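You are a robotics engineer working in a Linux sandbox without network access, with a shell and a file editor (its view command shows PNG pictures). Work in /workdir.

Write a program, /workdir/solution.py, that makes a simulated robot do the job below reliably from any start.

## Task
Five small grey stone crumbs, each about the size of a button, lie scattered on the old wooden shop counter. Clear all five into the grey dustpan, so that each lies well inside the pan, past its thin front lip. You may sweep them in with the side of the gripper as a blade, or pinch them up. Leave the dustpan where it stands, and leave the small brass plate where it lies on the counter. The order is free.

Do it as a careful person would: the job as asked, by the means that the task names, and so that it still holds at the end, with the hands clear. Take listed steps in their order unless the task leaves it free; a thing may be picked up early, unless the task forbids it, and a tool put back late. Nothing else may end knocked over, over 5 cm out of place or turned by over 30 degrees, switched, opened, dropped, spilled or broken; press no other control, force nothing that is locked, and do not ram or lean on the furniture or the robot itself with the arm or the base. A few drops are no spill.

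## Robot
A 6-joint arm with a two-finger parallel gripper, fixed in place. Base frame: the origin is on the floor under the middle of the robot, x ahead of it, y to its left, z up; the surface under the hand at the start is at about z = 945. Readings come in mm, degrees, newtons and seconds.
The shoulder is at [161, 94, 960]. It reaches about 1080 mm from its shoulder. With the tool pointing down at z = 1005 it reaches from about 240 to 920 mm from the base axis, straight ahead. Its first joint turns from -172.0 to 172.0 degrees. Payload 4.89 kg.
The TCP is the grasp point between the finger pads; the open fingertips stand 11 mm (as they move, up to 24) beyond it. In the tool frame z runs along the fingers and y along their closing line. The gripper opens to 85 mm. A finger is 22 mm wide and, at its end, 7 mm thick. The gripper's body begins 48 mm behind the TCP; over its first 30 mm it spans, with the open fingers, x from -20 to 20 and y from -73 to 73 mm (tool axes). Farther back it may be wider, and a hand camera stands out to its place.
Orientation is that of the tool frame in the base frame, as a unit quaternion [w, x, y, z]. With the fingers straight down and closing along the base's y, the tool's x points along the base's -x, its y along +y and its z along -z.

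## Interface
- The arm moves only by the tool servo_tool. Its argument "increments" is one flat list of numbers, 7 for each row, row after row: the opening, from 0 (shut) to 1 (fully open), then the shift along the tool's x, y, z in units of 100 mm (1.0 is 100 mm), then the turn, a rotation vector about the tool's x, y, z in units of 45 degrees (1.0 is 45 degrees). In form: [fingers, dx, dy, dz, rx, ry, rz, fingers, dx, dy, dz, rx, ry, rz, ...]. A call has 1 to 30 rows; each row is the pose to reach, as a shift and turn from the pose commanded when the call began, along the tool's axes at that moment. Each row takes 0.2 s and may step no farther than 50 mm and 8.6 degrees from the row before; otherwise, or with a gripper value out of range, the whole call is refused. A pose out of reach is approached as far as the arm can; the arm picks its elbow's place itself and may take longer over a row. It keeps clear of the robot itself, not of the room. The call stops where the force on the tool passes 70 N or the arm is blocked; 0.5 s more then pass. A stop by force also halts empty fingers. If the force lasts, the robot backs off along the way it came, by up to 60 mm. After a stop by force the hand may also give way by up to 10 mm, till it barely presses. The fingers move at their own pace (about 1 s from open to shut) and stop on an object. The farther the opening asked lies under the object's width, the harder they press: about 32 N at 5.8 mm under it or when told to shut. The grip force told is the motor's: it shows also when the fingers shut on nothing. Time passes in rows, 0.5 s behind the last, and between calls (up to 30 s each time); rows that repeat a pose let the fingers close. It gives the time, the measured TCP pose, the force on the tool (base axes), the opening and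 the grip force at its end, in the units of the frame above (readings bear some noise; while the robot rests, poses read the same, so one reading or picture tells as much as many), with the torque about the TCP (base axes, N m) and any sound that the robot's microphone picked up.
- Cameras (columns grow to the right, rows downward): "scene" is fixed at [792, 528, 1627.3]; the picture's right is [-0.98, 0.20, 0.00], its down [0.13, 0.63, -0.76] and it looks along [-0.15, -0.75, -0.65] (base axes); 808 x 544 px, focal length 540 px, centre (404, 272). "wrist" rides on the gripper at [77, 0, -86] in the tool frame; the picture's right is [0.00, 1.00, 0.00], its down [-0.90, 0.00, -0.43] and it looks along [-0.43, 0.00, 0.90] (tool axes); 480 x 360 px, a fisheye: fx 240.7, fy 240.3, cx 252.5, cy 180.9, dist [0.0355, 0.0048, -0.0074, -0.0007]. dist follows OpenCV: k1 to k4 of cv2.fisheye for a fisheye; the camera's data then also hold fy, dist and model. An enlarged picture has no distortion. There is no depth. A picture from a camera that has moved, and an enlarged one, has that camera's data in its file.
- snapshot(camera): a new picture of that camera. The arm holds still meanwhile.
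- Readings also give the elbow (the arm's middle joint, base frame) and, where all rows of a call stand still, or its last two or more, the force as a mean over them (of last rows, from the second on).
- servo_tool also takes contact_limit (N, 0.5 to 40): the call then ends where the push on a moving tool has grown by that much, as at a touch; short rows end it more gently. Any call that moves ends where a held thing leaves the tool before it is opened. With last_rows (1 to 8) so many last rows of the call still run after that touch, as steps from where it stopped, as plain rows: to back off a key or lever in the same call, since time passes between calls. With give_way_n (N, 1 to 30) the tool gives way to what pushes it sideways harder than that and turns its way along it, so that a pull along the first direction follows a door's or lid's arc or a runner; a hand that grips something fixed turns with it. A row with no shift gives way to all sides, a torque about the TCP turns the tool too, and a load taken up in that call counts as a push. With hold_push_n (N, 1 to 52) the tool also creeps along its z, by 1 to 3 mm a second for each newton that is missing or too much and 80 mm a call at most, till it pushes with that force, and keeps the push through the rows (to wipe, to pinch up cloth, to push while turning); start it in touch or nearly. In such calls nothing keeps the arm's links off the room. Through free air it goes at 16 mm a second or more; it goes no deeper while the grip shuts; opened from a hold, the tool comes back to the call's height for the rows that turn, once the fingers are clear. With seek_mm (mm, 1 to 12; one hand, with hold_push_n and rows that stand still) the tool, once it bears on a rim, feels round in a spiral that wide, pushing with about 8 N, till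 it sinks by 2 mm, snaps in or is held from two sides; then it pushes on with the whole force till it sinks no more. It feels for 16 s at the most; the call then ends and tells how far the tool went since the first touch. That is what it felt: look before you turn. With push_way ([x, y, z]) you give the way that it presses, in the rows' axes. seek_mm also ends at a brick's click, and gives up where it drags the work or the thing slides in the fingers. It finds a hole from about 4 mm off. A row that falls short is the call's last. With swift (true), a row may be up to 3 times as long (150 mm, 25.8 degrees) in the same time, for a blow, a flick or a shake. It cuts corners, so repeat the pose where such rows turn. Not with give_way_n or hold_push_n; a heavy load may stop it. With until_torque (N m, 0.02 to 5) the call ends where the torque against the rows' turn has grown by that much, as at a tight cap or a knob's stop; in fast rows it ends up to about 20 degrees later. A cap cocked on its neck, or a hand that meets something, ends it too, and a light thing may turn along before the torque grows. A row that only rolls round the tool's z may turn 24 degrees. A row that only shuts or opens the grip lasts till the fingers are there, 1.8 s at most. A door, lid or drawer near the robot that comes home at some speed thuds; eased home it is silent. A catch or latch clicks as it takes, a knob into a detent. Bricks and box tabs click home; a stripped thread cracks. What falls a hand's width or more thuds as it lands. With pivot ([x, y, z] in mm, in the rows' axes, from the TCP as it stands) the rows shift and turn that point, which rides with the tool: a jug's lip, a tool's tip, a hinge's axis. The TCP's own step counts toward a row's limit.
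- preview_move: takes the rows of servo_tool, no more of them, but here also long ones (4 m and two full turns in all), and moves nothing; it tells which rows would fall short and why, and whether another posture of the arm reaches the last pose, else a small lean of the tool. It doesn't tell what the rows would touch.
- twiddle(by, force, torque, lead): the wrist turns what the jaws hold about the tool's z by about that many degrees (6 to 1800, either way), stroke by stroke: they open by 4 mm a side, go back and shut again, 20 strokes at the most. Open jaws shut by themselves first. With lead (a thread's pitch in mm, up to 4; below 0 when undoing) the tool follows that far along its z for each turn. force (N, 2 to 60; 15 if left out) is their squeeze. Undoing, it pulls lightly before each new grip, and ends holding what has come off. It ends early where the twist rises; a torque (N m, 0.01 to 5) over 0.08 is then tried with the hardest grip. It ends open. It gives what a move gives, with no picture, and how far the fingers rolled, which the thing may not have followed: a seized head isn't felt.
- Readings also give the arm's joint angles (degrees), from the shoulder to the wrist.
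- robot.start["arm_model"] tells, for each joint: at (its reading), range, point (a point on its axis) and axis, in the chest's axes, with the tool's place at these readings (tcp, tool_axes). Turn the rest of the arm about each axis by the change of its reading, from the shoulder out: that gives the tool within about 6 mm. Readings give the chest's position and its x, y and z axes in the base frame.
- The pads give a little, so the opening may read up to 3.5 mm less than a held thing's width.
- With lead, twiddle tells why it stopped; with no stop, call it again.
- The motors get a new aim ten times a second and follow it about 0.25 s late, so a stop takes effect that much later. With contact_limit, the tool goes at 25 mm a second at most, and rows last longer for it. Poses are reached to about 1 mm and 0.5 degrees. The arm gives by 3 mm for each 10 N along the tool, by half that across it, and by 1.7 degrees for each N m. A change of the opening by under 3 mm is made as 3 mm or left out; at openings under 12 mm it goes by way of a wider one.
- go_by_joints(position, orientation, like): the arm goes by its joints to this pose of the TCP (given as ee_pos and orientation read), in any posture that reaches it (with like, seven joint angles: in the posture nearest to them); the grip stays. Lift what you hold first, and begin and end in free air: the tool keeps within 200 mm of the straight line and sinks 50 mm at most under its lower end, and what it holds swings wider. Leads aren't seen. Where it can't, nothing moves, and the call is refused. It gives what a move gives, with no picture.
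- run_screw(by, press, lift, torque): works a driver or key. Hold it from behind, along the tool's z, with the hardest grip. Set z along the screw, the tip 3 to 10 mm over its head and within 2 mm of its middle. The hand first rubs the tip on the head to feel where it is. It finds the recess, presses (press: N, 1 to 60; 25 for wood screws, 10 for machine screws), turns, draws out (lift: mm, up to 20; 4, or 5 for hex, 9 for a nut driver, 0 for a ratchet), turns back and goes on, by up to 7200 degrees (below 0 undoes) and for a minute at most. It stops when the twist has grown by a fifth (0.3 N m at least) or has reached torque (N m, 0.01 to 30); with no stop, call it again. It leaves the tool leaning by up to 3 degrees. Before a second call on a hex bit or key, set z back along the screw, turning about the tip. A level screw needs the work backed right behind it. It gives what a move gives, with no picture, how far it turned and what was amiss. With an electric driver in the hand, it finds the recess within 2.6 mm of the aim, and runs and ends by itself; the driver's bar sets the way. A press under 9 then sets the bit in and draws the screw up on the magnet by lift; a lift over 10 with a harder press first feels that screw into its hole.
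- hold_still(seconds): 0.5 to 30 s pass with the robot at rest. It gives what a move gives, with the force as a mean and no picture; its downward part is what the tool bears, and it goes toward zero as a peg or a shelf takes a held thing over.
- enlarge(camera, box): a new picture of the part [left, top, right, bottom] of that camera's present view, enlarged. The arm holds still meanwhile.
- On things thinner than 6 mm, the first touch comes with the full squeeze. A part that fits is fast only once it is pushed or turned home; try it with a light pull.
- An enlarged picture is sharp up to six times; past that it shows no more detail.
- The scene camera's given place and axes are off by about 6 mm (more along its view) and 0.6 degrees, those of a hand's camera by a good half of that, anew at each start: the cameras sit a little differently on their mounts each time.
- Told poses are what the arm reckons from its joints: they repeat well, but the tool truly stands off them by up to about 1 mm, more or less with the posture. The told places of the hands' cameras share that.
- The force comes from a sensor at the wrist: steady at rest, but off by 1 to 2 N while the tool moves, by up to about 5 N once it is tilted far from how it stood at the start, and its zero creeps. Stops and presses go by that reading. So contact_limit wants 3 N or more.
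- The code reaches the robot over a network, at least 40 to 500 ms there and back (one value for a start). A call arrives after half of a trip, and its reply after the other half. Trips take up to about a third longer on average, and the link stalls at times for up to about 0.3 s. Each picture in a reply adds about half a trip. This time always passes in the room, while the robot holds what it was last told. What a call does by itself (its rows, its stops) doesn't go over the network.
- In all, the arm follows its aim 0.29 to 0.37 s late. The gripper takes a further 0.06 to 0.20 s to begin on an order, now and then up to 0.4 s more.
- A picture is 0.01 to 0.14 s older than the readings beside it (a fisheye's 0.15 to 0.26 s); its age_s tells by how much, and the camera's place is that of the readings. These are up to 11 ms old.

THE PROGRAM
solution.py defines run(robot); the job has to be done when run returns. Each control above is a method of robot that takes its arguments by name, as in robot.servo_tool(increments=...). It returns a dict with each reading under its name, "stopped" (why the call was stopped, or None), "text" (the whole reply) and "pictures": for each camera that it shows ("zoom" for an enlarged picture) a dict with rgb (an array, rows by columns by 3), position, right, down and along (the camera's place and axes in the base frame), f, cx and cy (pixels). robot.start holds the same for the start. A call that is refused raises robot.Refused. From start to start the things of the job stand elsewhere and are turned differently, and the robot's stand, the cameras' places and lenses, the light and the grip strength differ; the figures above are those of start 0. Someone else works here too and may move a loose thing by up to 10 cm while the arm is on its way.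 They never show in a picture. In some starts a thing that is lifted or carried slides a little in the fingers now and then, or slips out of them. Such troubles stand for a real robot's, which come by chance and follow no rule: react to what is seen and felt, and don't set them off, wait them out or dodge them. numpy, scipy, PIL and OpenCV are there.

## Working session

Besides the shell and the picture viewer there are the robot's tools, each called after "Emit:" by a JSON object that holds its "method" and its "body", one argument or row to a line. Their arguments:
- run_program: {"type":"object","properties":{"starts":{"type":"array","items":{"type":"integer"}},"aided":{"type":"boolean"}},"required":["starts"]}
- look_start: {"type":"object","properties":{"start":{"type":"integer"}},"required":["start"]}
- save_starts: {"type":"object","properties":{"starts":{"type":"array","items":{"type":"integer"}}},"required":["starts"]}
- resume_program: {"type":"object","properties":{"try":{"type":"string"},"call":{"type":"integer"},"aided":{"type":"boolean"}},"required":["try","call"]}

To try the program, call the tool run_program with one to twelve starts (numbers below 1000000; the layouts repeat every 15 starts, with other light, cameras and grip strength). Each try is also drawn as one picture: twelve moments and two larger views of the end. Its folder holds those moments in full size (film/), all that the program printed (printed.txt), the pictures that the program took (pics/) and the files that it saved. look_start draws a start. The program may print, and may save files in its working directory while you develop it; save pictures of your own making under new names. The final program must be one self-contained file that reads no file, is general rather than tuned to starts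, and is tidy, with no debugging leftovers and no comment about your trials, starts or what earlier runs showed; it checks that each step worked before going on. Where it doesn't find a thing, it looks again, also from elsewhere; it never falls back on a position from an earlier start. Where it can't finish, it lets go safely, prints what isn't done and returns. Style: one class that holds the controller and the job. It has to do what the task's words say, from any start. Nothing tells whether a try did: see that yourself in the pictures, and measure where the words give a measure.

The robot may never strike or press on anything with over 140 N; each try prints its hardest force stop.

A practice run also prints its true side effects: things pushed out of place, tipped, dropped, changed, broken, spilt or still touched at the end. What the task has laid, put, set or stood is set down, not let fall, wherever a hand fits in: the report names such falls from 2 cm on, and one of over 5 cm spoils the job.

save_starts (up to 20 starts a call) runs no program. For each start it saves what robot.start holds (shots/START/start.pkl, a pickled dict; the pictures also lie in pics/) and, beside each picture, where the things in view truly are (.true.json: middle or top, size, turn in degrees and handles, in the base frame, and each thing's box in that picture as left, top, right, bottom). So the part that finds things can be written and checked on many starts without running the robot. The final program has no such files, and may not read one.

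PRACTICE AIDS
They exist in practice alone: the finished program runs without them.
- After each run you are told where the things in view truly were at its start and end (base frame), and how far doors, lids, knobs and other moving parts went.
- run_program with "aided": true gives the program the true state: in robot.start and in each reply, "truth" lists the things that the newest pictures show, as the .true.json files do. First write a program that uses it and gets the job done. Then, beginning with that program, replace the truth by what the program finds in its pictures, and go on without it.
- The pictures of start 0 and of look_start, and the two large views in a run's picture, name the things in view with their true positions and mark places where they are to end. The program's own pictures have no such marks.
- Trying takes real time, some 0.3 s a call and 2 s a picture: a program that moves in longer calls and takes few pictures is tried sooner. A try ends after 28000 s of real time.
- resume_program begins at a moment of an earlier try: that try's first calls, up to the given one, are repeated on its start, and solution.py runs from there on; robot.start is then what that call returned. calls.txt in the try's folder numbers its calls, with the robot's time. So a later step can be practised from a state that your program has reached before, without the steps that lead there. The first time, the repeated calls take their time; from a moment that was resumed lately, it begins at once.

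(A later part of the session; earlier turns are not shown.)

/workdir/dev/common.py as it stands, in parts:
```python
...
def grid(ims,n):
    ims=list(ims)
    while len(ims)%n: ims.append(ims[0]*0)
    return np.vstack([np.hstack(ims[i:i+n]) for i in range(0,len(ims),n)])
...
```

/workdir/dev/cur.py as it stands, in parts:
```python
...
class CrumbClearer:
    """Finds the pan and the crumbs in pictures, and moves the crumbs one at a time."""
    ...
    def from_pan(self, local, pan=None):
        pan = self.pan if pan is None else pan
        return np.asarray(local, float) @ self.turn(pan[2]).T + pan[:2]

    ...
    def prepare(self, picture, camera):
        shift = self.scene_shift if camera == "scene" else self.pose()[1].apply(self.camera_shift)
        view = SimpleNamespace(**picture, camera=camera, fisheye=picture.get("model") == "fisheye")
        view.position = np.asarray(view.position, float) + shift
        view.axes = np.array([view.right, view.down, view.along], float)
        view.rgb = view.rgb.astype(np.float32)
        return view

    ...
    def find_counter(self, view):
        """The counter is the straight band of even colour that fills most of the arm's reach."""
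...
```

View /workdir/dev/a.png

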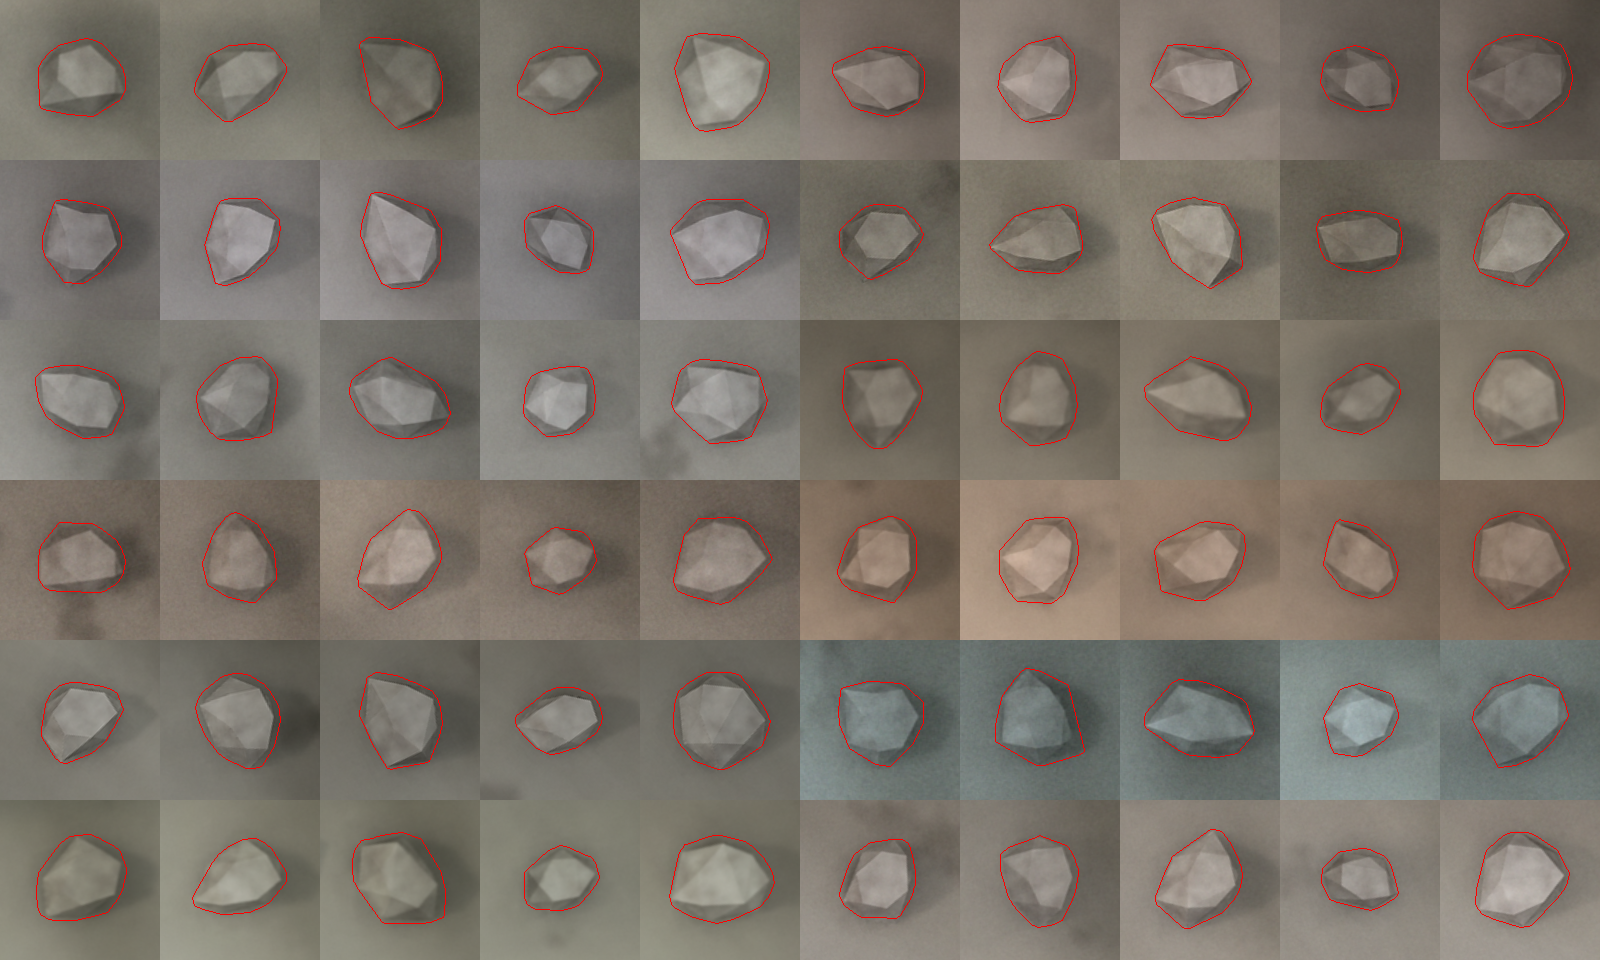

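```bash
cd /workdir; ls; ls dev; cat dev/part1.py; cat dev/part2.py
```

```text
dev
pics
runs
shots
solution.py
start0
a.png
a.py
b.png
collect1.py
collect2.py
common.py
cur.py
exp1.py
exp2.py
m0.png
m12.png
m16.png
m4.png
m8.png
mont.py
part1.py
part2.py
t1.py
t2.py
tab.py
"""Pinch five stone crumbs off the counter and set them down inside the dustpan."""
from types import SimpleNamespace

import cv2
import numpy as np
from scipy import ndimage
from scipy.sparse.csgraph import shortest_path
from scipy.spatial.transform import Rotation

CRUMBS = 5
COUNTER_Z = 945.0
UP = np.array([0.0, 0.0, 1.0])

# The arm and the hand (mm).
SHOULDER = np.array([60.0, 0.0, 960.0])
WRIST_BACK, WRIST_SIDE, WRIST_OUT = 242.0, 127.0, 100.0
MAX_STRETCH = 798.0
WORK_RADIUS = 1020.0
FULL_OPENING = 85.0
FINGER_HALF_WIDTH, FINGER_THICKNESS = 11.0, 7.0

# The dustpan (mm): x runs from the middle of its back wall to the lip's edge.
PAN_LENGTH, PAN_HALF_WIDTH, PAN_FLOOR = 213.0, 121.0, 4.0
LIP_START, WELL_INSIDE = 170.0, 135.0
WALL_X, WALL_HEIGHT = (0.0, 50.0, PAN_LENGTH), (47.0, 47.0, 1.0)
HANDLE_LENGTH, HANDLE_HALF_WIDTH, HANDLE_HEIGHT = 129.0, 12.0, (42.0, 62.0)
PAN_MIDDLE = np.array([80.0, 0.0])
PAN_BLUENESS = 0.18

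# Heights of the fingertips over the counter (mm).
TRAVEL_HEIGHT, CARRY_HEIGHT = 90.0, 38.0


class CrumbClearer:
    """Finds the pan and the crumbs in pictures, and moves the crumbs one at a time."""

    def __init__(self, robot):
        self.robot = robot
        self.state = robot.start
        self.opening = FULL_OPENING
        self.camera_shift = np.zeros(3)   # error of the wrist camera's place, tool axes
        self.scene_shift = np.zeros(3)    # error of the scene camera's place, base axes
        self.calibrated = False
        self.counter_blue = {}            # the counter's blueness, for each camera
        self.counter = None               # normal, near edge, far edge
        self.pan = None                   # x, y, yaw
        self.inside = []                  # crumbs seen in the pan
        self.loose = []                   # places of crumbs still to be fetched
        self.tries = []                   # place and closing direction of each failed pinch

    # ---------------------------------------------------------------- geometry

    @staticmethod
    def turn(angle):
        return np.array([[np.cos(angle), -np.sin(angle)], [np.sin(angle), np.cos(angle)]])

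    @staticmethod
    def at_height(xy, height):
        """Points that lie so high over the counter."""
        xy = np.asarray(xy, float)
        z = np.broadcast_to(COUNTER_Z + np.asarray(height, float), xy.shape[:-1])
        return np.concatenate([xy, z[..., None]], axis=-1)

    def from_pan(self, local, pan=None):
        pan = self.pan if pan is None else pan
        return np.asarray(local, float) @ self.turn(pan[2]).T + pan[:2]

    def to_pan(self, xy):
        return (np.asarray(xy, float) - self.pan[:2]) @ self.turn(self.pan[2])

    def over_pan(self, xy, margin=0.0):
        local = self.to_pan(xy)
        return ((local[..., 0] > -margin) & (local[..., 0] < PAN_LENGTH + margin)
                & (abs(local[..., 1]) < PAN_HALF_WIDTH + margin))

    def over_counter(self, xy, margin=0.0):
        normal, near, far = self.counter
        depth = np.asarray(xy) @ normal
        return (depth > near + margin) & (depth < far - margin)

    @staticmethod
    def radius(xy):
        return np.linalg.norm(np.asarray(xy) - SHOULDER[:2], axis=-1)

    @staticmethod
    def bearing(xy):
        return np.arctan2(xy[1] - SHOULDER[1], xy[0] - SHOULDER[0])

    @staticmethod
    def tip_length(opening):
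        """How far the fingertips stand beyond the TCP; they swing out as the jaws shut."""
        return np.sqrt(57.0 ** 2 - (opening / 2 - 6.2) ** 2) - 32.5

    def pose(self):
        w, x, y, z = self.state["orientation"]
        return np.array(self.state["ee_pos"], float), Rotation.from_quat([x, y, z, w])

    # ---------------------------------------------------------------- pictures

    def look(self, camera, box=None):
        """A new picture, enlarged if a box is given, with its camera's place corrected."""
        if box is None:
            picture = self.robot.snapshot(camera=camera)["pictures"][camera]
        else:
            box = [int(v) for v in box]
            picture = self.robot.enlarge(camera=camera, box=box)["pictures"]["zoom"]
        return self.prepare(picture, camera)

    def prepare(self, picture, camera):
        shift = self.scene_shift if camera == "scene" else self.pose()[1].apply(self.camera_shift)
        view = SimpleNamespace(**picture, camera=camera, fisheye=picture.get("model") == "fisheye")
        view.position = np.asarray(view.position, float) + shift
        view.axes = np.array([view.right, view.down, view.along], float)
        view.rgb = view.rgb.astype(np.float32)
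        return view

    @staticmethod
    def project(view, points):
        """Pixels (column, row) of points in the base frame."""
        x, y, z = np.moveaxis((points - view.position) @ view.axes.T, -1, 0)
        if view.fisheye:
            off_axis = np.hypot(x, y) + 1e-9
            angle = np.arctan2(off_axis, z)
            bent = angle * (1 + sum(k * angle ** (2 * i + 2) for i, k in enumerate(view.dist)))
            scale = np.where(angle < 1.1, bent / off_axis, 1e3)
        else:
            scale = 1 / np.maximum(z, 1e-3)
        fy = getattr(view, "fy", view.f)
        return np.stack([view.cx + view.f * x * scale, view.cy + fy * y * scale], axis=-1) - 0.5

    @staticmethod
    def rays(view, columns, rows):
        """Directions through pixels of a picture without distortion."""
        x, y = (columns + 0.5 - view.cx) / view.f, (rows + 0.5 - view.cy) / view.f
        return np.stack([x, y, np.ones_like(x)], axis=-1) @ view.axes

    @staticmethod
    def along_rays(view, rays, height):
        """Where rays from the camera come down to a height over the counter."""
        length = (COUNTER_Z + height - view.position[2]) / np.minimum(rays[..., 2], -1e-6)
        return view.position[:2] + rays[..., :2] * length[..., None]

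    @staticmethod
    def colours(rgb):
        """Brightness, blueness and redness; the last two hardly change in a shadow."""
        red, green, blue = np.moveaxis(rgb + 2.0, -1, 0)
        return (red + green + blue) / 3, np.log(2 * blue / (red + green)), np.log(red / green)

    def unhidden(self, view, points):
        """Which points the robot leaves free to the camera's sight."""
        tcp, tool = self.pose()
        sight = points - view.position
        if view.camera == "wrist":
            tip = self.tip_length(self.state["width"]) + (16 if self.holding() else 3)
            edge = tcp + tool.apply([FINGER_HALF_WIDTH, 0, tip]) - view.position
            return sight @ np.cross(edge, tool.apply([0, 1, 0])) < 0
        sight = sight / np.linalg.norm(sight, axis=-1, keepdims=True)
        elbow, wrist = np.array(self.state["elbow"]), tcp - WRIST_BACK * tool.apply(UP)
        free = np.ones(points.shape[:-1], bool)
        links = ((SHOULDER, elbow, 130), (elbow, wrist, 150), (wrist, tcp - 50 * tool.apply(UP), 100))
        for first, last, girth in links:
            for centre in np.linspace(first, last, 7) - view.position:
                free &= centre @ centre - np.maximum(sight @ centre, 0) ** 2 > girth ** 2
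        return free

    def holding(self):
        return self.opening == 0 and self.state["width"] > 5

    def flatten(self, view, centre, half, step, height=0.0):
        """The picture as a map, seen from above, of a level square about `centre`."""
        line = np.arange(-half, half, step)
        xy = np.stack(np.meshgrid(line, line), axis=-1) + centre
        points = self.at_height(xy, height)
        pixels = self.project(view, points).astype(np.float32)
        smooth = cv2.GaussianBlur(view.rgb, (0, 0), 0.8)
        rgb = cv2.remap(smooth, pixels, None, cv2.INTER_LINEAR, borderMode=cv2.BORDER_REPLICATE)
        in_frame = ((pixels > 0) & (pixels < np.array(view.rgb.shape[1::-1]) - 1)).all(axis=-1)
        light, blue, red = self.colours(rgb)
        seen = in_frame & (light > 12) & self.unhidden(view, points)
        return SimpleNamespace(xy=xy, step=step, seen=seen, light=light, blue=blue, red=red)

    # ---------------------------------------------------------------- counter and pan

    def find_counter(self, view):
        """The counter is the straight band of even colour that fills most of the arm's reach."""
        chart = self.flatten(view, SHOULDER[:2], 1200, 5)
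        radius = self.radius(chart.xy)
        seen = chart.seen & (radius < 1200)
        reach = seen & (radius > 450) & (radius < 850)
        if reach.sum() < 1000:
            return False
        tints = np.stack([chart.blue / 0.07, chart.red / 0.04], axis=-1)
        usual = max(tints[reach][::reach.sum() // 50],
                    key=lambda tint: (np.linalg.norm(tints[reach] - tint, axis=-1) < 0.5).sum())
        wood = np.linalg.norm(tints - usual, axis=-1) < 1.0
        votes = np.where(wood, 1.0, -0.5)[seen]
        best = -np.inf
        for angle in np.radians(np.arange(-90, 90, 0.5)):
            normal = self.turn(angle)[:, 0]
            bins = (chart.xy[seen] @ normal / chart.step).clip(0).astype(int)
            total = np.cumsum(np.bincount(bins, votes))
            far = np.argmax(total - np.minimum.accumulate(total))
            near = np.argmin(total[:far + 1])
            if total[far] - total[near] > best:
                best = total[far] - total[near]
                self.counter = normal, (near + 1) * chart.step, (far + 1) * chart.step
        self.counter_blue["scene"] = np.median(chart.blue[reach & wood])
        return self.counter[2] - self.counter[1] > 300

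    def pan_outlines(self, view, pan):
        """The pan's body, handle and lip as the camera sees them against the counter."""
        body = [(x, side * PAN_HALF_WIDTH, z) for side in (-1, 1)
                for x, z in zip((0.0,) + WALL_X, (0.0,) + WALL_HEIGHT)]
        handle = [(x, side * HANDLE_HALF_WIDTH, z) for side in (-1, 1)
                  for x in (-HANDLE_LENGTH, 0.0) for z in HANDLE_HEIGHT]
        lip = [(x, side * PAN_HALF_WIDTH, z) for side in (-1, 1)
               for x, z in ((LIP_START, PAN_FLOOR), (PAN_LENGTH, 0.0))]
        outlines = []
        for part in map(np.array, (body, handle, lip)):
            corners = self.at_height(self.from_pan(part[:, :2], pan), part[:, 2])
            outlines.append(self.along_rays(view, corners - view.position, 0.0))
        return outlines

    @staticmethod
    def fill(chart, outlines):
        mask = np.zeros(chart.seen.shape, np.uint8)
        for outline in outlines:
            corners = np.round(16 * (outline - chart.xy[0, 0]) / chart.step).astype(np.int32)
            cv2.fillConvexPoly(mask, cv2.convexHull(corners), 1, shift=4)
        return mask

    def fit_pan(self, view, guess=None):
        """Lay the pan's outline over its grey body and dark lip. None if it is not in view."""
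        if guess is None:
            chart = self.flatten(view, SHOULDER[:2], WORK_RADIUS + 100, 6)
            grey = chart.blue - self.counter_blue[view.camera] > PAN_BLUENESS / 2
            grey &= chart.seen & self.over_counter(chart.xy, 20)
            density = cv2.GaussianBlur(grey.astype(np.float32), (0, 0), 70 / chart.step)
            centre = chart.xy[np.unravel_index(density.argmax(), density.shape)]
            starts = [(*centre, yaw) for yaw in np.radians(np.arange(0, 360, 20))]
        else:
            centre = self.from_pan(PAN_MIDDLE, guess)
            starts = [(*centre, guess[2])]
        chart = self.flatten(view, centre, 340, 2.0)
        seen = chart.seen & self.over_counter(chart.xy, 8)
        if seen.sum() < 2000:
            return None
        if view.camera not in self.counter_blue:
            around = seen & (self.fill(chart, self.pan_outlines(view, guess)) == 0)
            self.counter_blue[view.camera] = np.median(chart.blue[around])
        blue = chart.blue - self.counter_blue[view.camera]
        grey = (seen * np.clip((blue - PAN_BLUENESS / 2) / 0.04, -1, 1)).astype(np.float32)
        shade = chart.light / np.percentile(chart.light[seen], 60)
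        dark = (seen * np.clip((0.62 - shade) / 0.1, -1, 1)).astype(np.float32)

        def pose_of(middle):
            return np.array([*(middle[:2] - self.turn(middle[2]) @ PAN_MIDDLE), middle[2]])

        def score(middle):
            *solid, lip = self.pan_outlines(view, pose_of(middle))
            return (cv2.sumElems(grey * self.fill(chart, solid))[0]
                    + cv2.sumElems(dark * self.fill(chart, [lip]))[0])

        def climb(middle, strides):
            best = score(middle)
            for stride in strides:
                moves = np.vstack([np.eye(3), -np.eye(3)]) * [stride, stride, stride / 120]
                for _ in range(20):
                    gain, k = max((score(middle + move) - best, k) for k, move in enumerate(moves))
                    if gain <= 2 * stride:
                        break
                    middle, best = middle + moves[k], best + gain
            return best, middle

        _, middle = max((climb(np.array(start), (24, 12)) for start in starts), key=lambda c: c[0])
        pan = pose_of(climb(middle, (6, 3, 1.5, 0.7))[1])
        *solid, lip = self.pan_outlines(view, pan)
        body, lip = (seen & (self.fill(chart, part) > 0) for part in (solid, [lip]))
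        if body.sum() * chart.step ** 2 < 15000 or grey[body].mean() < 0.5:
            return None
        if lip.sum() > 500 and dark[lip].mean() < -0.5:
            return None
        return pan

    def calibrate_wrist_camera(self):
        """Find where the camera truly sits, from where it sees the two open fingertips."""
        view = self.look("wrist", (125, 170, 380, 275))
        light, blue, _ = self.colours(cv2.GaussianBlur(view.rgb, (0, 0), 0.8))
        counter = cv2.dilate(cv2.medianBlur(light.astype(np.uint8), 9), np.ones((25, 25)))
        fingers = (light < 0.7 * counter) | (blue - self.counter_blue["wrist"] > PAN_BLUENESS / 2)
        labels, _ = ndimage.label(ndimage.binary_opening(fingers, iterations=2))
        tcp, tool = self.pose()
        width = self.state["width"]
        across, offsets = [], []
        for side in (-1, 1):
            tip = tcp + tool.apply([FINGER_HALF_WIDTH, side * (width + FINGER_THICKNESS) / 2,
                                    self.tip_length(width)])
            column, row = self.project(view, tip + tool.apply([0, 0, -12])).astype(int)
            near = labels[max(row - 15, 0):row + 15, max(column - 15, 0):column + 15]
            if not near.any():
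                return
            rows, columns = np.nonzero(labels == np.bincount(near[near > 0]).argmax())
            top = np.sort(rows)[10]
            end = columns[(rows > top + 1) & (rows < top + 6)]
            if not 0.5 < np.ptp(end) * np.linalg.norm(tip - view.position) / view.f / FINGER_THICKNESS < 2:
                return
            ray = self.rays(view, end.mean(), top - 0.5)
            across.append(np.eye(3) - np.outer(ray, ray) / (ray @ ray))
            offsets.append(across[-1] @ (tip - view.position))
        shift = tool.inv().apply(np.linalg.solve(sum(across), sum(offsets)))
        if np.linalg.norm(shift) < 15:
            self.camera_shift += shift
            self.calibrated = True

    # ---------------------------------------------------------------- crumbs

    @staticmethod
    def crumb_of(points):
        """A crumb's outline, middle, length and width from points on its edges."""
        outline = cv2.convexHull(points.astype(np.float32))[:, 0].astype(float)
        angles = np.radians(np.arange(0, 180, 10))
        directions = np.stack([np.cos(angles), np.sin(angles)])
        spans = outline @ directions
        middles, sizes = (spans.max(axis=0) + spans.min(axis=0)) / 2, np.ptp(spans, axis=0)
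        return SimpleNamespace(outline=outline, xy=2 * (directions * middles).mean(axis=1),
                               length=sizes.max(), width=sizes.min())

    def crumbs_on_counter(self, view):
        """Crumbs in an enlarged picture, and points of the brass plate.

        Crumbs have the counter's colour, but crisp edges; stains and shadows are blurred.
        """
        rows, columns = np.indices(view.rgb.shape[:2])
        xy = self.along_rays(view, self.rays(view, columns, rows), 4.0)
        free = self.unhidden(view, self.at_height(xy, 4.0)) & self.over_counter(xy, -10)
        blue = self.colours(cv2.GaussianBlur(view.rgb, (0, 0), 2.0))[1] - self.counter_blue[view.camera]
        brass = ndimage.binary_opening(free & (blue < -0.25), iterations=2)
        wood = free & (blue > -0.17) & (blue < 0.11)
        wood = ndimage.binary_erosion(wood, iterations=6)
        if wood.sum() < 5000:
            return [], xy[brass][::10]

        level = np.log(view.rgb.mean(axis=-1) + 20)
        detail = cv2.GaussianBlur(level, (0, 0), 1.2) - cv2.GaussianBlur(level, (0, 0), 3.6)
        edges = np.hypot(cv2.Sobel(detail, -1, 1, 0), cv2.Sobel(detail, -1, 0, 1))
        grain = ndimage.percentile_filter(edges[::8, ::8], 35, size=17)
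        grain = np.maximum(grain, 0.7 * np.percentile(edges[wood], 35))
        edges = wood * edges / (cv2.resize(grain, edges.shape[::-1]) + 1e-4)

        middle = self.at_height(np.median(xy[wood], axis=0), 0.0)
        pixel = np.linalg.norm(middle - view.position) / view.f
        labels, count = ndimage.label(edges > 4.2, np.ones((3, 3)))
        index = np.arange(count + 1)
        lines = (ndimage.maximum(edges, labels, index) > 6.5) & (np.bincount(labels.ravel()) > 12)
        lines = lines[labels] & (labels > 0)
        groups, _ = ndimage.label(ndimage.distance_transform_edt(~lines) < 2.5 / pixel)
        crumbs = []
        for number in np.unique(groups[lines]):
            group = lines & (groups == number)
            peak = np.percentile(edges[group], 95)
            parts, _ = ndimage.label(group & (edges > 0.27 * peak), np.ones((3, 3)))
            crisp = (np.bincount(parts.ravel()) > 12)[parts] & (parts > 0)
            if crisp.sum() < 30:
                continue
            crumb = self.crumb_of(xy[crisp])
            crumb.strength = edges[crisp].sum() * pixel / 100
            crumb.peak = peak
            if 8 < crumb.width and 13 < crumb.length < 70:
                crumbs.append(crumb)
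        return crumbs, xy[brass][::10]
```

```bash
cd /workdir; cat dev/collect1.py; cat dev/common.py; cat dev/t1.py; cat dev/t2.py
```

```text
import numpy as np, pickle
from scipy.spatial.transform import Rotation as Rot

def orient(yaw, lean=0.0):
    return Rot.from_euler('z', yaw) * Rot.from_euler('y', np.pi - lean)
def tip(w): return 24 - 57 + np.sqrt(57**2 - (w/2 - 6.2)**2)
def stretch(p, R):
    z = R.apply([0, 0, 1.]); W = np.array(p) - 242 * z - [60, 0, 960]
    a = np.arctan2(W[1], W[0]) - np.arcsin(127 / np.hypot(W[0], W[1]))
    e = np.array([np.cos(a), np.sin(a), 0]); n = np.array([-e[1], e[0], 0])
    ax = np.cross(z, n); ax /= np.linalg.norm(ax)
    w1 = W - 100 * ax
    return np.hypot(w1 @ e, w1[2])
def leaned(p, yaw, back):
    for lean in np.radians(np.arange(0, 46, 2)):
        R = orient(yaw, lean); z = R.apply([0, 0, 1.])
        if max(stretch(p, R), stretch(p - back * z, R)) < 790: return R, lean
    return None, 9

class Job:
    def __init__(s, robot):
        s.r = robot; s.last = robot.start; s.grip = 1.0; s.log = []
        s.truth = robot.start['truth']
    def pose(s):
        q = s.last['orientation']
        return np.array(s.last['ee_pos']), Rot.from_quat([q[1], q[2], q[3], q[0]])
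    def rows(s, p, R, step=40):
        p0, R0 = s.pose()
        d = R0.inv().apply(np.array(p) - p0); w = (R0.inv() * R).as_rotvec()
        n = int(max(1, np.ceil(np.linalg.norm(d) / step), np.ceil(np.degrees(np.linalg.norm(w)) / 7)))
        rows = []
        for i in range(1, n + 1):
            rows += [s.grip] + list(d * i / n / 100) + list(np.degrees(w) * i / n / 45)
        return [float(x) for x in rows]
    def move(s, p, R, grip=None, step=40, **kw):
        if grip is not None: s.grip = grip
        s.last = s.r.servo_tool(increments=s.rows(p, R, step), **kw)
        p1, R1 = s.pose()
        l = s.last
        print('move', np.round(p, 1), 'err', np.round(p1 - p, 1), 'rot %.1f' % np.degrees((R1.inv() * R).magnitude()), 'F', l['force'], 'w', l['width'], l['gripper_force'], (l['stopped'] or '')[:70], 't', l['clock'], 'str %.0f' % stretch(p, R), l['joint angles'])
    def fingers(s, g):
        s.grip = g
        s.last = s.r.servo_tool(increments=[g, 0, 0, 0, 0, 0, 0])
        l = s.last
        print('fingers', g, l['ee_pos'], 'F', l['force'], 'w', l['width'], l['gripper_force'], l['stopped'], 't', l['clock'])
    def shot(s, cam, tag, box=None):
        r = s.r.snapshot(camera=cam) if box is None else s.r.enlarge(camera=cam, box=box)
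        pic = list(r['pictures'].values())[0]
        s.log.append((tag, pic, r.get('truth'), s.last['ee_pos'], s.last['orientation'], s.last['width']))
        return r['truth']
    def run(s):
        s.log.append(('start', s.r.start['pictures']['scene'], s.truth, s.last['ee_pos'], s.last['orientation'], 85))
        pan = [t for t in s.truth if t['name'] == 'dustpan'][0]
        lumps = [t for t in s.truth if 'lump' in t['name']]
        a = np.radians(pan['yaw']); u = np.array([np.cos(a), np.sin(a)]); v = np.array([-u[1], u[0]])
        sc = s.r.start['pictures']['scene']
        tiles = set()
        for t in lumps + [pan]:
            d = np.array(t['centre']) - sc['position']
            x = sc['cx'] + sc['f'] * (d @ sc['right']) / (d @ sc['along']); y = sc['cy'] + sc['f'] * (d @ sc['down']) / (d @ sc['along'])
            tiles.add((int(np.clip(x // 202, 0, 3)), int(np.clip(y // 136, 0, 3))))
        for i, j in tiles:
            s.shot('scene', 'tile', [202 * i, 136 * j, 202 * i + 202, 136 * j + 136])
        c = np.array([*(np.array(pan['centre'][:2]) + 50 * u), 970])
        yaw = np.arctan2(c[1], c[0] - 60)
        Rp, _ = leaned(c, yaw, 170)
        panview = c - 170 * Rp.apply([0, 0, 1.])
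        print(s.r.preview_move(increments=s.rows(panview, Rp, 400)))
        s.move(panview, Rp)
        s.shot('wrist', 'pan')
        s.shot('scene', 'scene')
        spots = [(20, -60), (20, 0), (20, 60), (70, -30), (70, 30)]
        for t, sp in zip(lumps, spots):
          for attempt in range(3):
            c2 = np.array([*t['centre'][:2], 946.])
            rad = np.arctan2(c2[1], c2[0] - 60)
            R, lean = leaned(c2 + [0, 0, 24], rad, 100); z = R.apply([0, 0, 1.])
            s.move(c2 - 115 * z, R, grip=1.0)
            s.shot('wrist', 'hover')
            s.shot('wrist', 'z1', [172, 90, 332, 225])
            s.move(c2 - 115 * z + R.apply([0, 30, 0]), R)
            tr = s.shot('wrist', 'z2', [137, 90, 297, 225])
            t = ([x for x in tr if x['name'] == t['name'] and x['size'] == t['size']] + [t])[0]
            c2 = np.array([*t['centre'][:2], 946.])
            best = None
            for dy in np.radians(np.arange(-90, 91, 5)):
                R, lean = leaned(c2 + [0, 0, 24], rad + dy, 70)
                mis = abs((rad + dy - np.radians(t['yaw']) + np.pi / 2) % np.pi - np.pi / 2)
                cost = mis + 1.5 * lean
                if best is None or cost < best[0]: best = cost, R, lean, mis
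            _, R, lean, mis = best; z = R.apply([0, 0, 1.])
            print('LUMP', t['size'], 'lean', np.degrees(lean), 'mis', np.degrees(mis))
            s.move(c2 - 90 * z, R, grip=0.55)
            g = c2 - 24 * z + [0, 0, 11 * np.sin(lean)]
            s.move(g - 18 * z, R)
            tr = s.shot('wrist', 'low', [172, 130, 332, 270])
            t2 = ([x for x in tr if x['name'] == t['name'] and x['size'] == t['size']] + [t])[0]
            if np.hypot(*(np.array(t2['centre'][:2]) - c2[:2])) > 5:
                print('MOVED'); t = t2
                s.move(c2 - 90 * z, R); continue
            s.move(g, R, contact_limit=4)
            s.fingers(0.0)
            s.move(c2 - 115 * z, R)
            if s.last['width'] < 5:
                print('MISSED'); continue
            q = np.array([*(np.array(pan['centre'][:2]) + sp[0] * u + sp[1] * v), 950])
            R, lean = leaned(q + [0, 0, 24], np.arctan2(q[1], q[0] - 60), 100); z = R.apply([0, 0, 1.])
            s.move(q - 125 * z, R)
            tr = s.shot('wrist', 'overpan')
            if s.last['width'] < 5:
                print('LOST'); tr = s.shot('scene', 'scene'); t = ([x for x in tr if x['name'] == t['name'] and x['size'] == t['size']] + [t])[0]; continue
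            s.move(q - 40 * z, R)
            s.move(q - 15 * z, R, contact_limit=4)
            s.move(s.pose()[0] + [0, 0, 1], R)
            s.fingers((s.last['width'] + 14) / 85)
            s.move(q - 125 * z, R)
            break
        s.move(panview, Rp, grip=1.0)
        s.shot('wrist', 'pan')
        s.shot('scene', 'scene')
        pickle.dump(s.log, open('log.pkl', 'wb'))

def run(robot):
    Job(robot).run()
import pickle,glob,numpy as np,cv2,json
def logs(pats=('runs/004*','runs/007*')):
    for p in pats:
        for d in sorted(glob.glob(p)):
            yield d.split('/')[-1], pickle.load(open(d+'/log.pkl','rb'))
def project(pic,P):
    d=np.asarray(P,float)-pic['position']
    x,y,z=d@pic['right'],d@pic['down'],d@pic['along']
    if pic.get('model')=='fisheye':
        r=np.hypot(x,y)+1e-9; t=np.arctan2(r,z); k=pic['dist']
        s=t*(1+k[0]*t**2+k[1]*t**4+k[2]*t**6+k[3]*t**8)/r
        return np.stack([pic['cx']+pic['f']*x*s,pic['cy']+pic['fy']*y*s],-1)
    z=np.maximum(z,1e-3)
    return np.stack([pic['cx']+pic['f']*x/z,pic['cy']+pic['f']*y/z],-1)
def rect(pic,c,half,res,z,yaw=0):
    g=np.arange(-half,half,res); X,Y=np.meshgrid(g,g)
    ca,sa=np.cos(yaw),np.sin(yaw)
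    P=np.stack([c[0]+ca*X-sa*Y,c[1]+sa*X+ca*Y,X*0+z],-1)
    uv=project(pic,P).astype(np.float32)-0.5
    return cv2.remap(pic['rgb'],uv[...,0],uv[...,1],cv2.INTER_LINEAR)
def grid(ims,n):
    ims=list(ims)
    while len(ims)%n: ims.append(ims[0]*0)
    return np.vstack([np.hstack(ims[i:i+n]) for i in range(0,len(ims),n)])
def nearest(tr,ee):
    L=[t for t in tr if 'lump' in t['name']]
    return min(L,key=lambda t:np.hypot(t['centre'][0]-ee[0],t['centre'][1]-ee[1]))
import sys,time; sys.path.insert(0,'dev')
from common import *
from types import SimpleNamespace
import importlib
S=importlib.import_module(sys.argv[1])
rows=[];ims=[]
for s in sorted(int(d.split('/')[1]) for d in glob.glob('shots/*')):
    st=pickle.load(open(f'shots/{s}/start.pkl','rb'))
    th=json.load(open(f'shots/{s}/pics/000_scene.true.json'))['things']
    pan=[t for t in th if t['name']=='dustpan'][0]
    j=S.CrumbClearer(SimpleNamespace(start=st)); v=j.prepare(st['pictures']['scene'],'scene')
    t0=time.time(); ok=j.find_counter(v); t1=time.time(); p=j.fit_pan(v); t2=time.time()
    n,a,b=j.counter
    L=np.array([t['centre'][:2] for t in th if 'lump' in t['name']])@n
    e='None' if p is None else np.round([*(j.from_pan([42,0],p)-pan['centre'][:2]),(np.degrees(p[2])-pan['yaw']+180)%360-180]).astype(int)
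    rows.append('%3d %d ang %5.1f %4d w %4d lump %3d %3d pan %s'%(s,ok,np.degrees(np.arctan2(n[1],n[0])),a,b-a,L.min()-a,b-L.max(),e))
rows=[r.ljust(58) for r in rows]
for i in range(0,len(rows),2): print(*rows[i:i+2])
print(t1-t0,t2-t1)
import sys,time; sys.path.insert(0,'dev')
from common import *
from types import SimpleNamespace
import importlib
S=importlib.import_module(sys.argv[1])
out=[];ims=[];fp=[]
for n,L in logs():
    s=int(n.split('start')[1]); st=pickle.load(open(f'shots/{s}/start.pkl','rb'))
    j=S.CrumbClearer(SimpleNamespace(start=st)); v=j.prepare(st['pictures']['scene'],'scene')
    j.find_counter(v); j.pan=j.fit_pan(v); ps=j.pan.copy()
    line=n[4:]+' '
    seenpan=False
    for tag,pic,tr,ee,q,w in L:
        if tag!='tile': j.state=dict(st,ee_pos=ee,orientation=q,width=w)
        if tag=='pan' and not seenpan:
            seenpan=True
            pan=[t for t in tr if t['name']=='dustpan'][0]
            p=j.fit_pan(j.prepare(pic,'wrist'),j.pan)
            line+=' pan'+str(np.round([*(j.from_pan([42,0],p)-pan['centre'][:2]),(np.degrees(p[2])-pan['yaw']+180)%360-180],1))
        if tag in('tile','z1'):
            v=j.prepare(pic,'scene' if tag=='tile' else 'wrist')
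            t0=time.time(); cr,br=j.crumbs_on_counter(v); dt=time.time()-t0
            T=[t for t in (L[0][2] if tag=='tile' else tr) if 'lump' in t['name']]
            tol=45 if tag=='tile' else 12
            for t in T:
                uv=j.project(v,np.array(t['centre'])); h,w_=v.rgb.shape[:2]
                if tag=='z1' and t is not nearest(tr,ee): continue
                if not(45<uv[0]<w_-45 and 45<uv[1]<h-45): continue
                m=[c for c in cr if np.linalg.norm(c.xy-t['centre'][:2])<tol]
                if not m: print('MISS',n,tag,t['centre']); continue
                c=min(m,key=lambda c:np.linalg.norm(c.xy-t['centre'][:2]))
                out.append((tag=='tile',c.strength,c.peak,c.length-t['size'][0],c.width-t['size'][1]))
                if tag=='z1':
                    im=rect(pic,c.xy,24,0.3,949); cv2.polylines(im,[np.int32((c.outline-c.xy+24)/.3)],1,(255,0,0),1); ims.append(im)
            for c in cr:
                if min(np.linalg.norm(c.xy-t['centre'][:2]) for t in T)>tol+8:
                    print('FP',n,tag,c.xy.round(),'%.1f %.1f  %.0f %.0f'%(c.strength,c.peak,c.length,c.width))
    print(line,end=';')
o=np.array(out); np.set_printoptions(precision=1,suppress=True); print()
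for k in (0,1): print(np.percentile(o[o[:,0]==k][:,1:],[0,5,50,95,100],axis=0))
print(dt)
cv2.imwrite('dev/a.png',grid(ims[-60:],10)[:,:,::-1])
```

```bash
cd /workdir; cat dev/collect2.py | sed -n 50,200p; ls runs; ls runs/007_start2; ls runs/007_start2/film
```

```text
        return r['truth']
    def run(s):
        s.log.append(('start', s.r.start['pictures']['scene'], s.truth, s.last['ee_pos'], s.last['orientation'], 85))
        pan = [t for t in s.truth if t['name'] == 'dustpan'][0]
        lumps = [t for t in s.truth if 'lump' in t['name']]
        a = np.radians(pan['yaw']); u = np.array([np.cos(a), np.sin(a)]); v = np.array([-u[1], u[0]])
        sc = s.r.start['pictures']['scene']
        tiles = set()
        for t in lumps + [pan]:
            d = np.array(t['centre']) - sc['position']
            x = sc['cx'] + sc['f'] * (d @ sc['right']) / (d @ sc['along']); y = sc['cy'] + sc['f'] * (d @ sc['down']) / (d @ sc['along'])
            tiles.add((int(np.clip(x // 202, 0, 3)), int(np.clip(y // 136, 0, 3))))
        for i, j in tiles:
            s.shot('scene', 'tile', [202 * i, 136 * j, 202 * i + 202, 136 * j + 136])
        c = np.array([*(np.array(pan['centre'][:2]) + 50 * u), 970])
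        yaw = np.arctan2(c[1], c[0] - 60)
        Rp, _ = leaned(c, yaw, 170)
        panview = c - 170 * Rp.apply([0, 0, 1.])
        s.move(panview, Rp)
        s.shot('wrist', 'pan')
        s.shot('scene', 'scene')

        for t in lumps:
            c2 = np.array([*t['centre'][:2], 946.])
            rad = np.arctan2(c2[1], c2[0] - 60)
            R, lean = leaned(c2 + [0, 0, 24], rad, 100); z = R.apply([0, 0, 1.])
            s.move(c2 - 115 * z + np.r_[np.random.uniform(-12, 12, 2), 0], R, grip=1.0)
            tr = s.shot('wrist', 'z1', [162, 60, 342, 225])
            t = ([x for x in tr if x['name'] == t['name'] and x['size'] == t['size']] + [t])[0]
            c2 = np.array([*t['centre'][:2], 946.])
            best = None
            for dy in np.radians(np.arange(-90, 91, 5)):
                R, lean = leaned(c2 + [0, 0, 24], rad + dy, 70)
                mis = abs((rad + dy - np.radians(t['yaw']) + np.pi / 2) % np.pi - np.pi / 2)
                cost = mis + 4 * lean
                if best is None or cost < best[0]: best = cost, R, lean, mis
            _, R, lean, mis = best; z = R.apply([0, 0, 1.])
            s.move(c2 - 90 * z, R, grip=0.5)
            s.move(c2 - 50 * z, R)
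            tr = s.shot('wrist', 'low', [182, 130, 322, 270])
            s.move(c2 - 115 * z, R)
        pickle.dump(s.log, open('log.pkl', 'wb'))

def run(robot):
    Job(robot).run()
002_start0
003_start0
004_start1
004_start7
005_start3
006_start14
006_start3
007_start10
007_start11
007_start12
007_start13
007_start14
007_start15
007_start2
007_start4
007_start5
007_start6
007_start8
007_start9
calls.txt
film
film.png
log.pkl
pics
printed.txt
solution.py
00_0s.png
01_7s.png
02_8s.png
03_13s.png
04_19s.png
05_24s.png
06_30s.png
07_36s.png
08_41s.png
09_47s.png
10_52s.png
11_54s.png
```

View /workdir/start0/pics/000_scene.png

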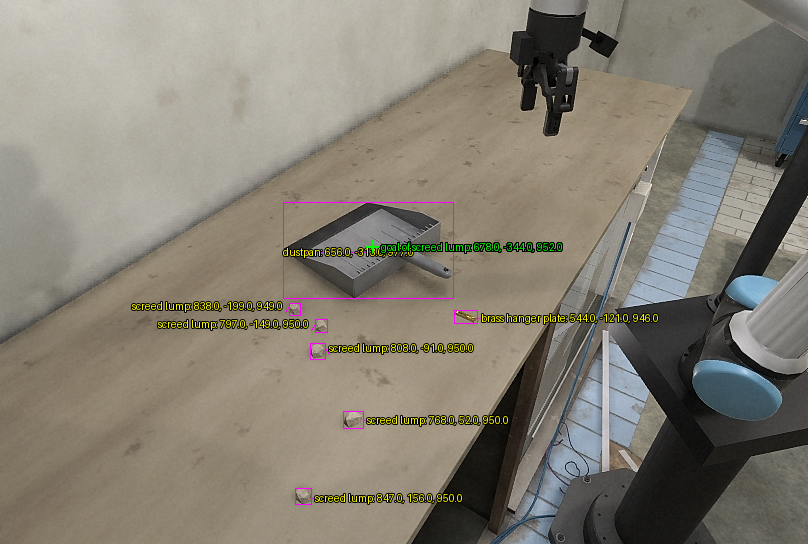

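```bash
cd /workdir; cat > dev/lay.py <<'E'
import sys; sys.path.insert(0,'dev')
from common import *
from types import SimpleNamespace
import cur as S
ims=[]
for s in range(15):
    st=pickle.load(open(f'shots/{s}/start.pkl','rb'))
    th=json.load(open(f'shots/{s}/pics/000_scene.true.json'))['things']
    j=S.CrumbClearer(SimpleNamespace(start=st)); v=j.prepare(st['pictures']['scene'],'scene')
    j.find_counter(v)
    im=np.full((330,300,3),255,np.uint8)
    P=lambda p:(int(40+p[0]/5),int(130-p[1]/5))
    n,a,b=j.counter; t=np.array([-n[1],n[0]])
    for d in (a,b): cv2.line(im,P(n*d-t*1500),P(n*d+t*1500),(150,150,150))
    cv2.circle(im,P((60,0)),int(850/5),(200,200,255)); cv2.circle(im,P((60,0)),3,(0,0,0),-1)
    for x in th:
        if 'lump' in x['name']: cv2.circle(im,P(x['centre']),3,(0,0,255),-1)
        elif 'brass' in x['name']: cv2.circle(im,P(x['centre']),3,(0,180,200),-1)
        elif x['name']=='dustpan':
            y=np.radians(x['yaw']); pan=np.array([*(np.array(x['centre'][:2])-42*np.array([np.cos(y),np.sin(y)])),y])
            pts=j.from_pan([(213,121),(0,121),(0,0),(-129,0),(0,0),(0,-121),(213,-121)],pan)
            cv2.polylines(im,[np.int32([P(p) for p in pts])],0,(255,0,0),1)
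    cv2.circle(im,P(st['ee_pos']),4,(0,150,0),1); cv2.circle(im,P(v.position),4,(150,0,150),1)
    cv2.putText(im,'%d z%d'%(s,st['ee_pos'][2]),(3,15),0,0.5,(0,0,0)); cv2.rectangle(im,(0,0),(299,329),(0,0,0))
    ims.append(im)
cv2.imwrite('dev/a.png',grid(ims,5))
E
python3 dev/lay.py
```

```text
(no output)
```

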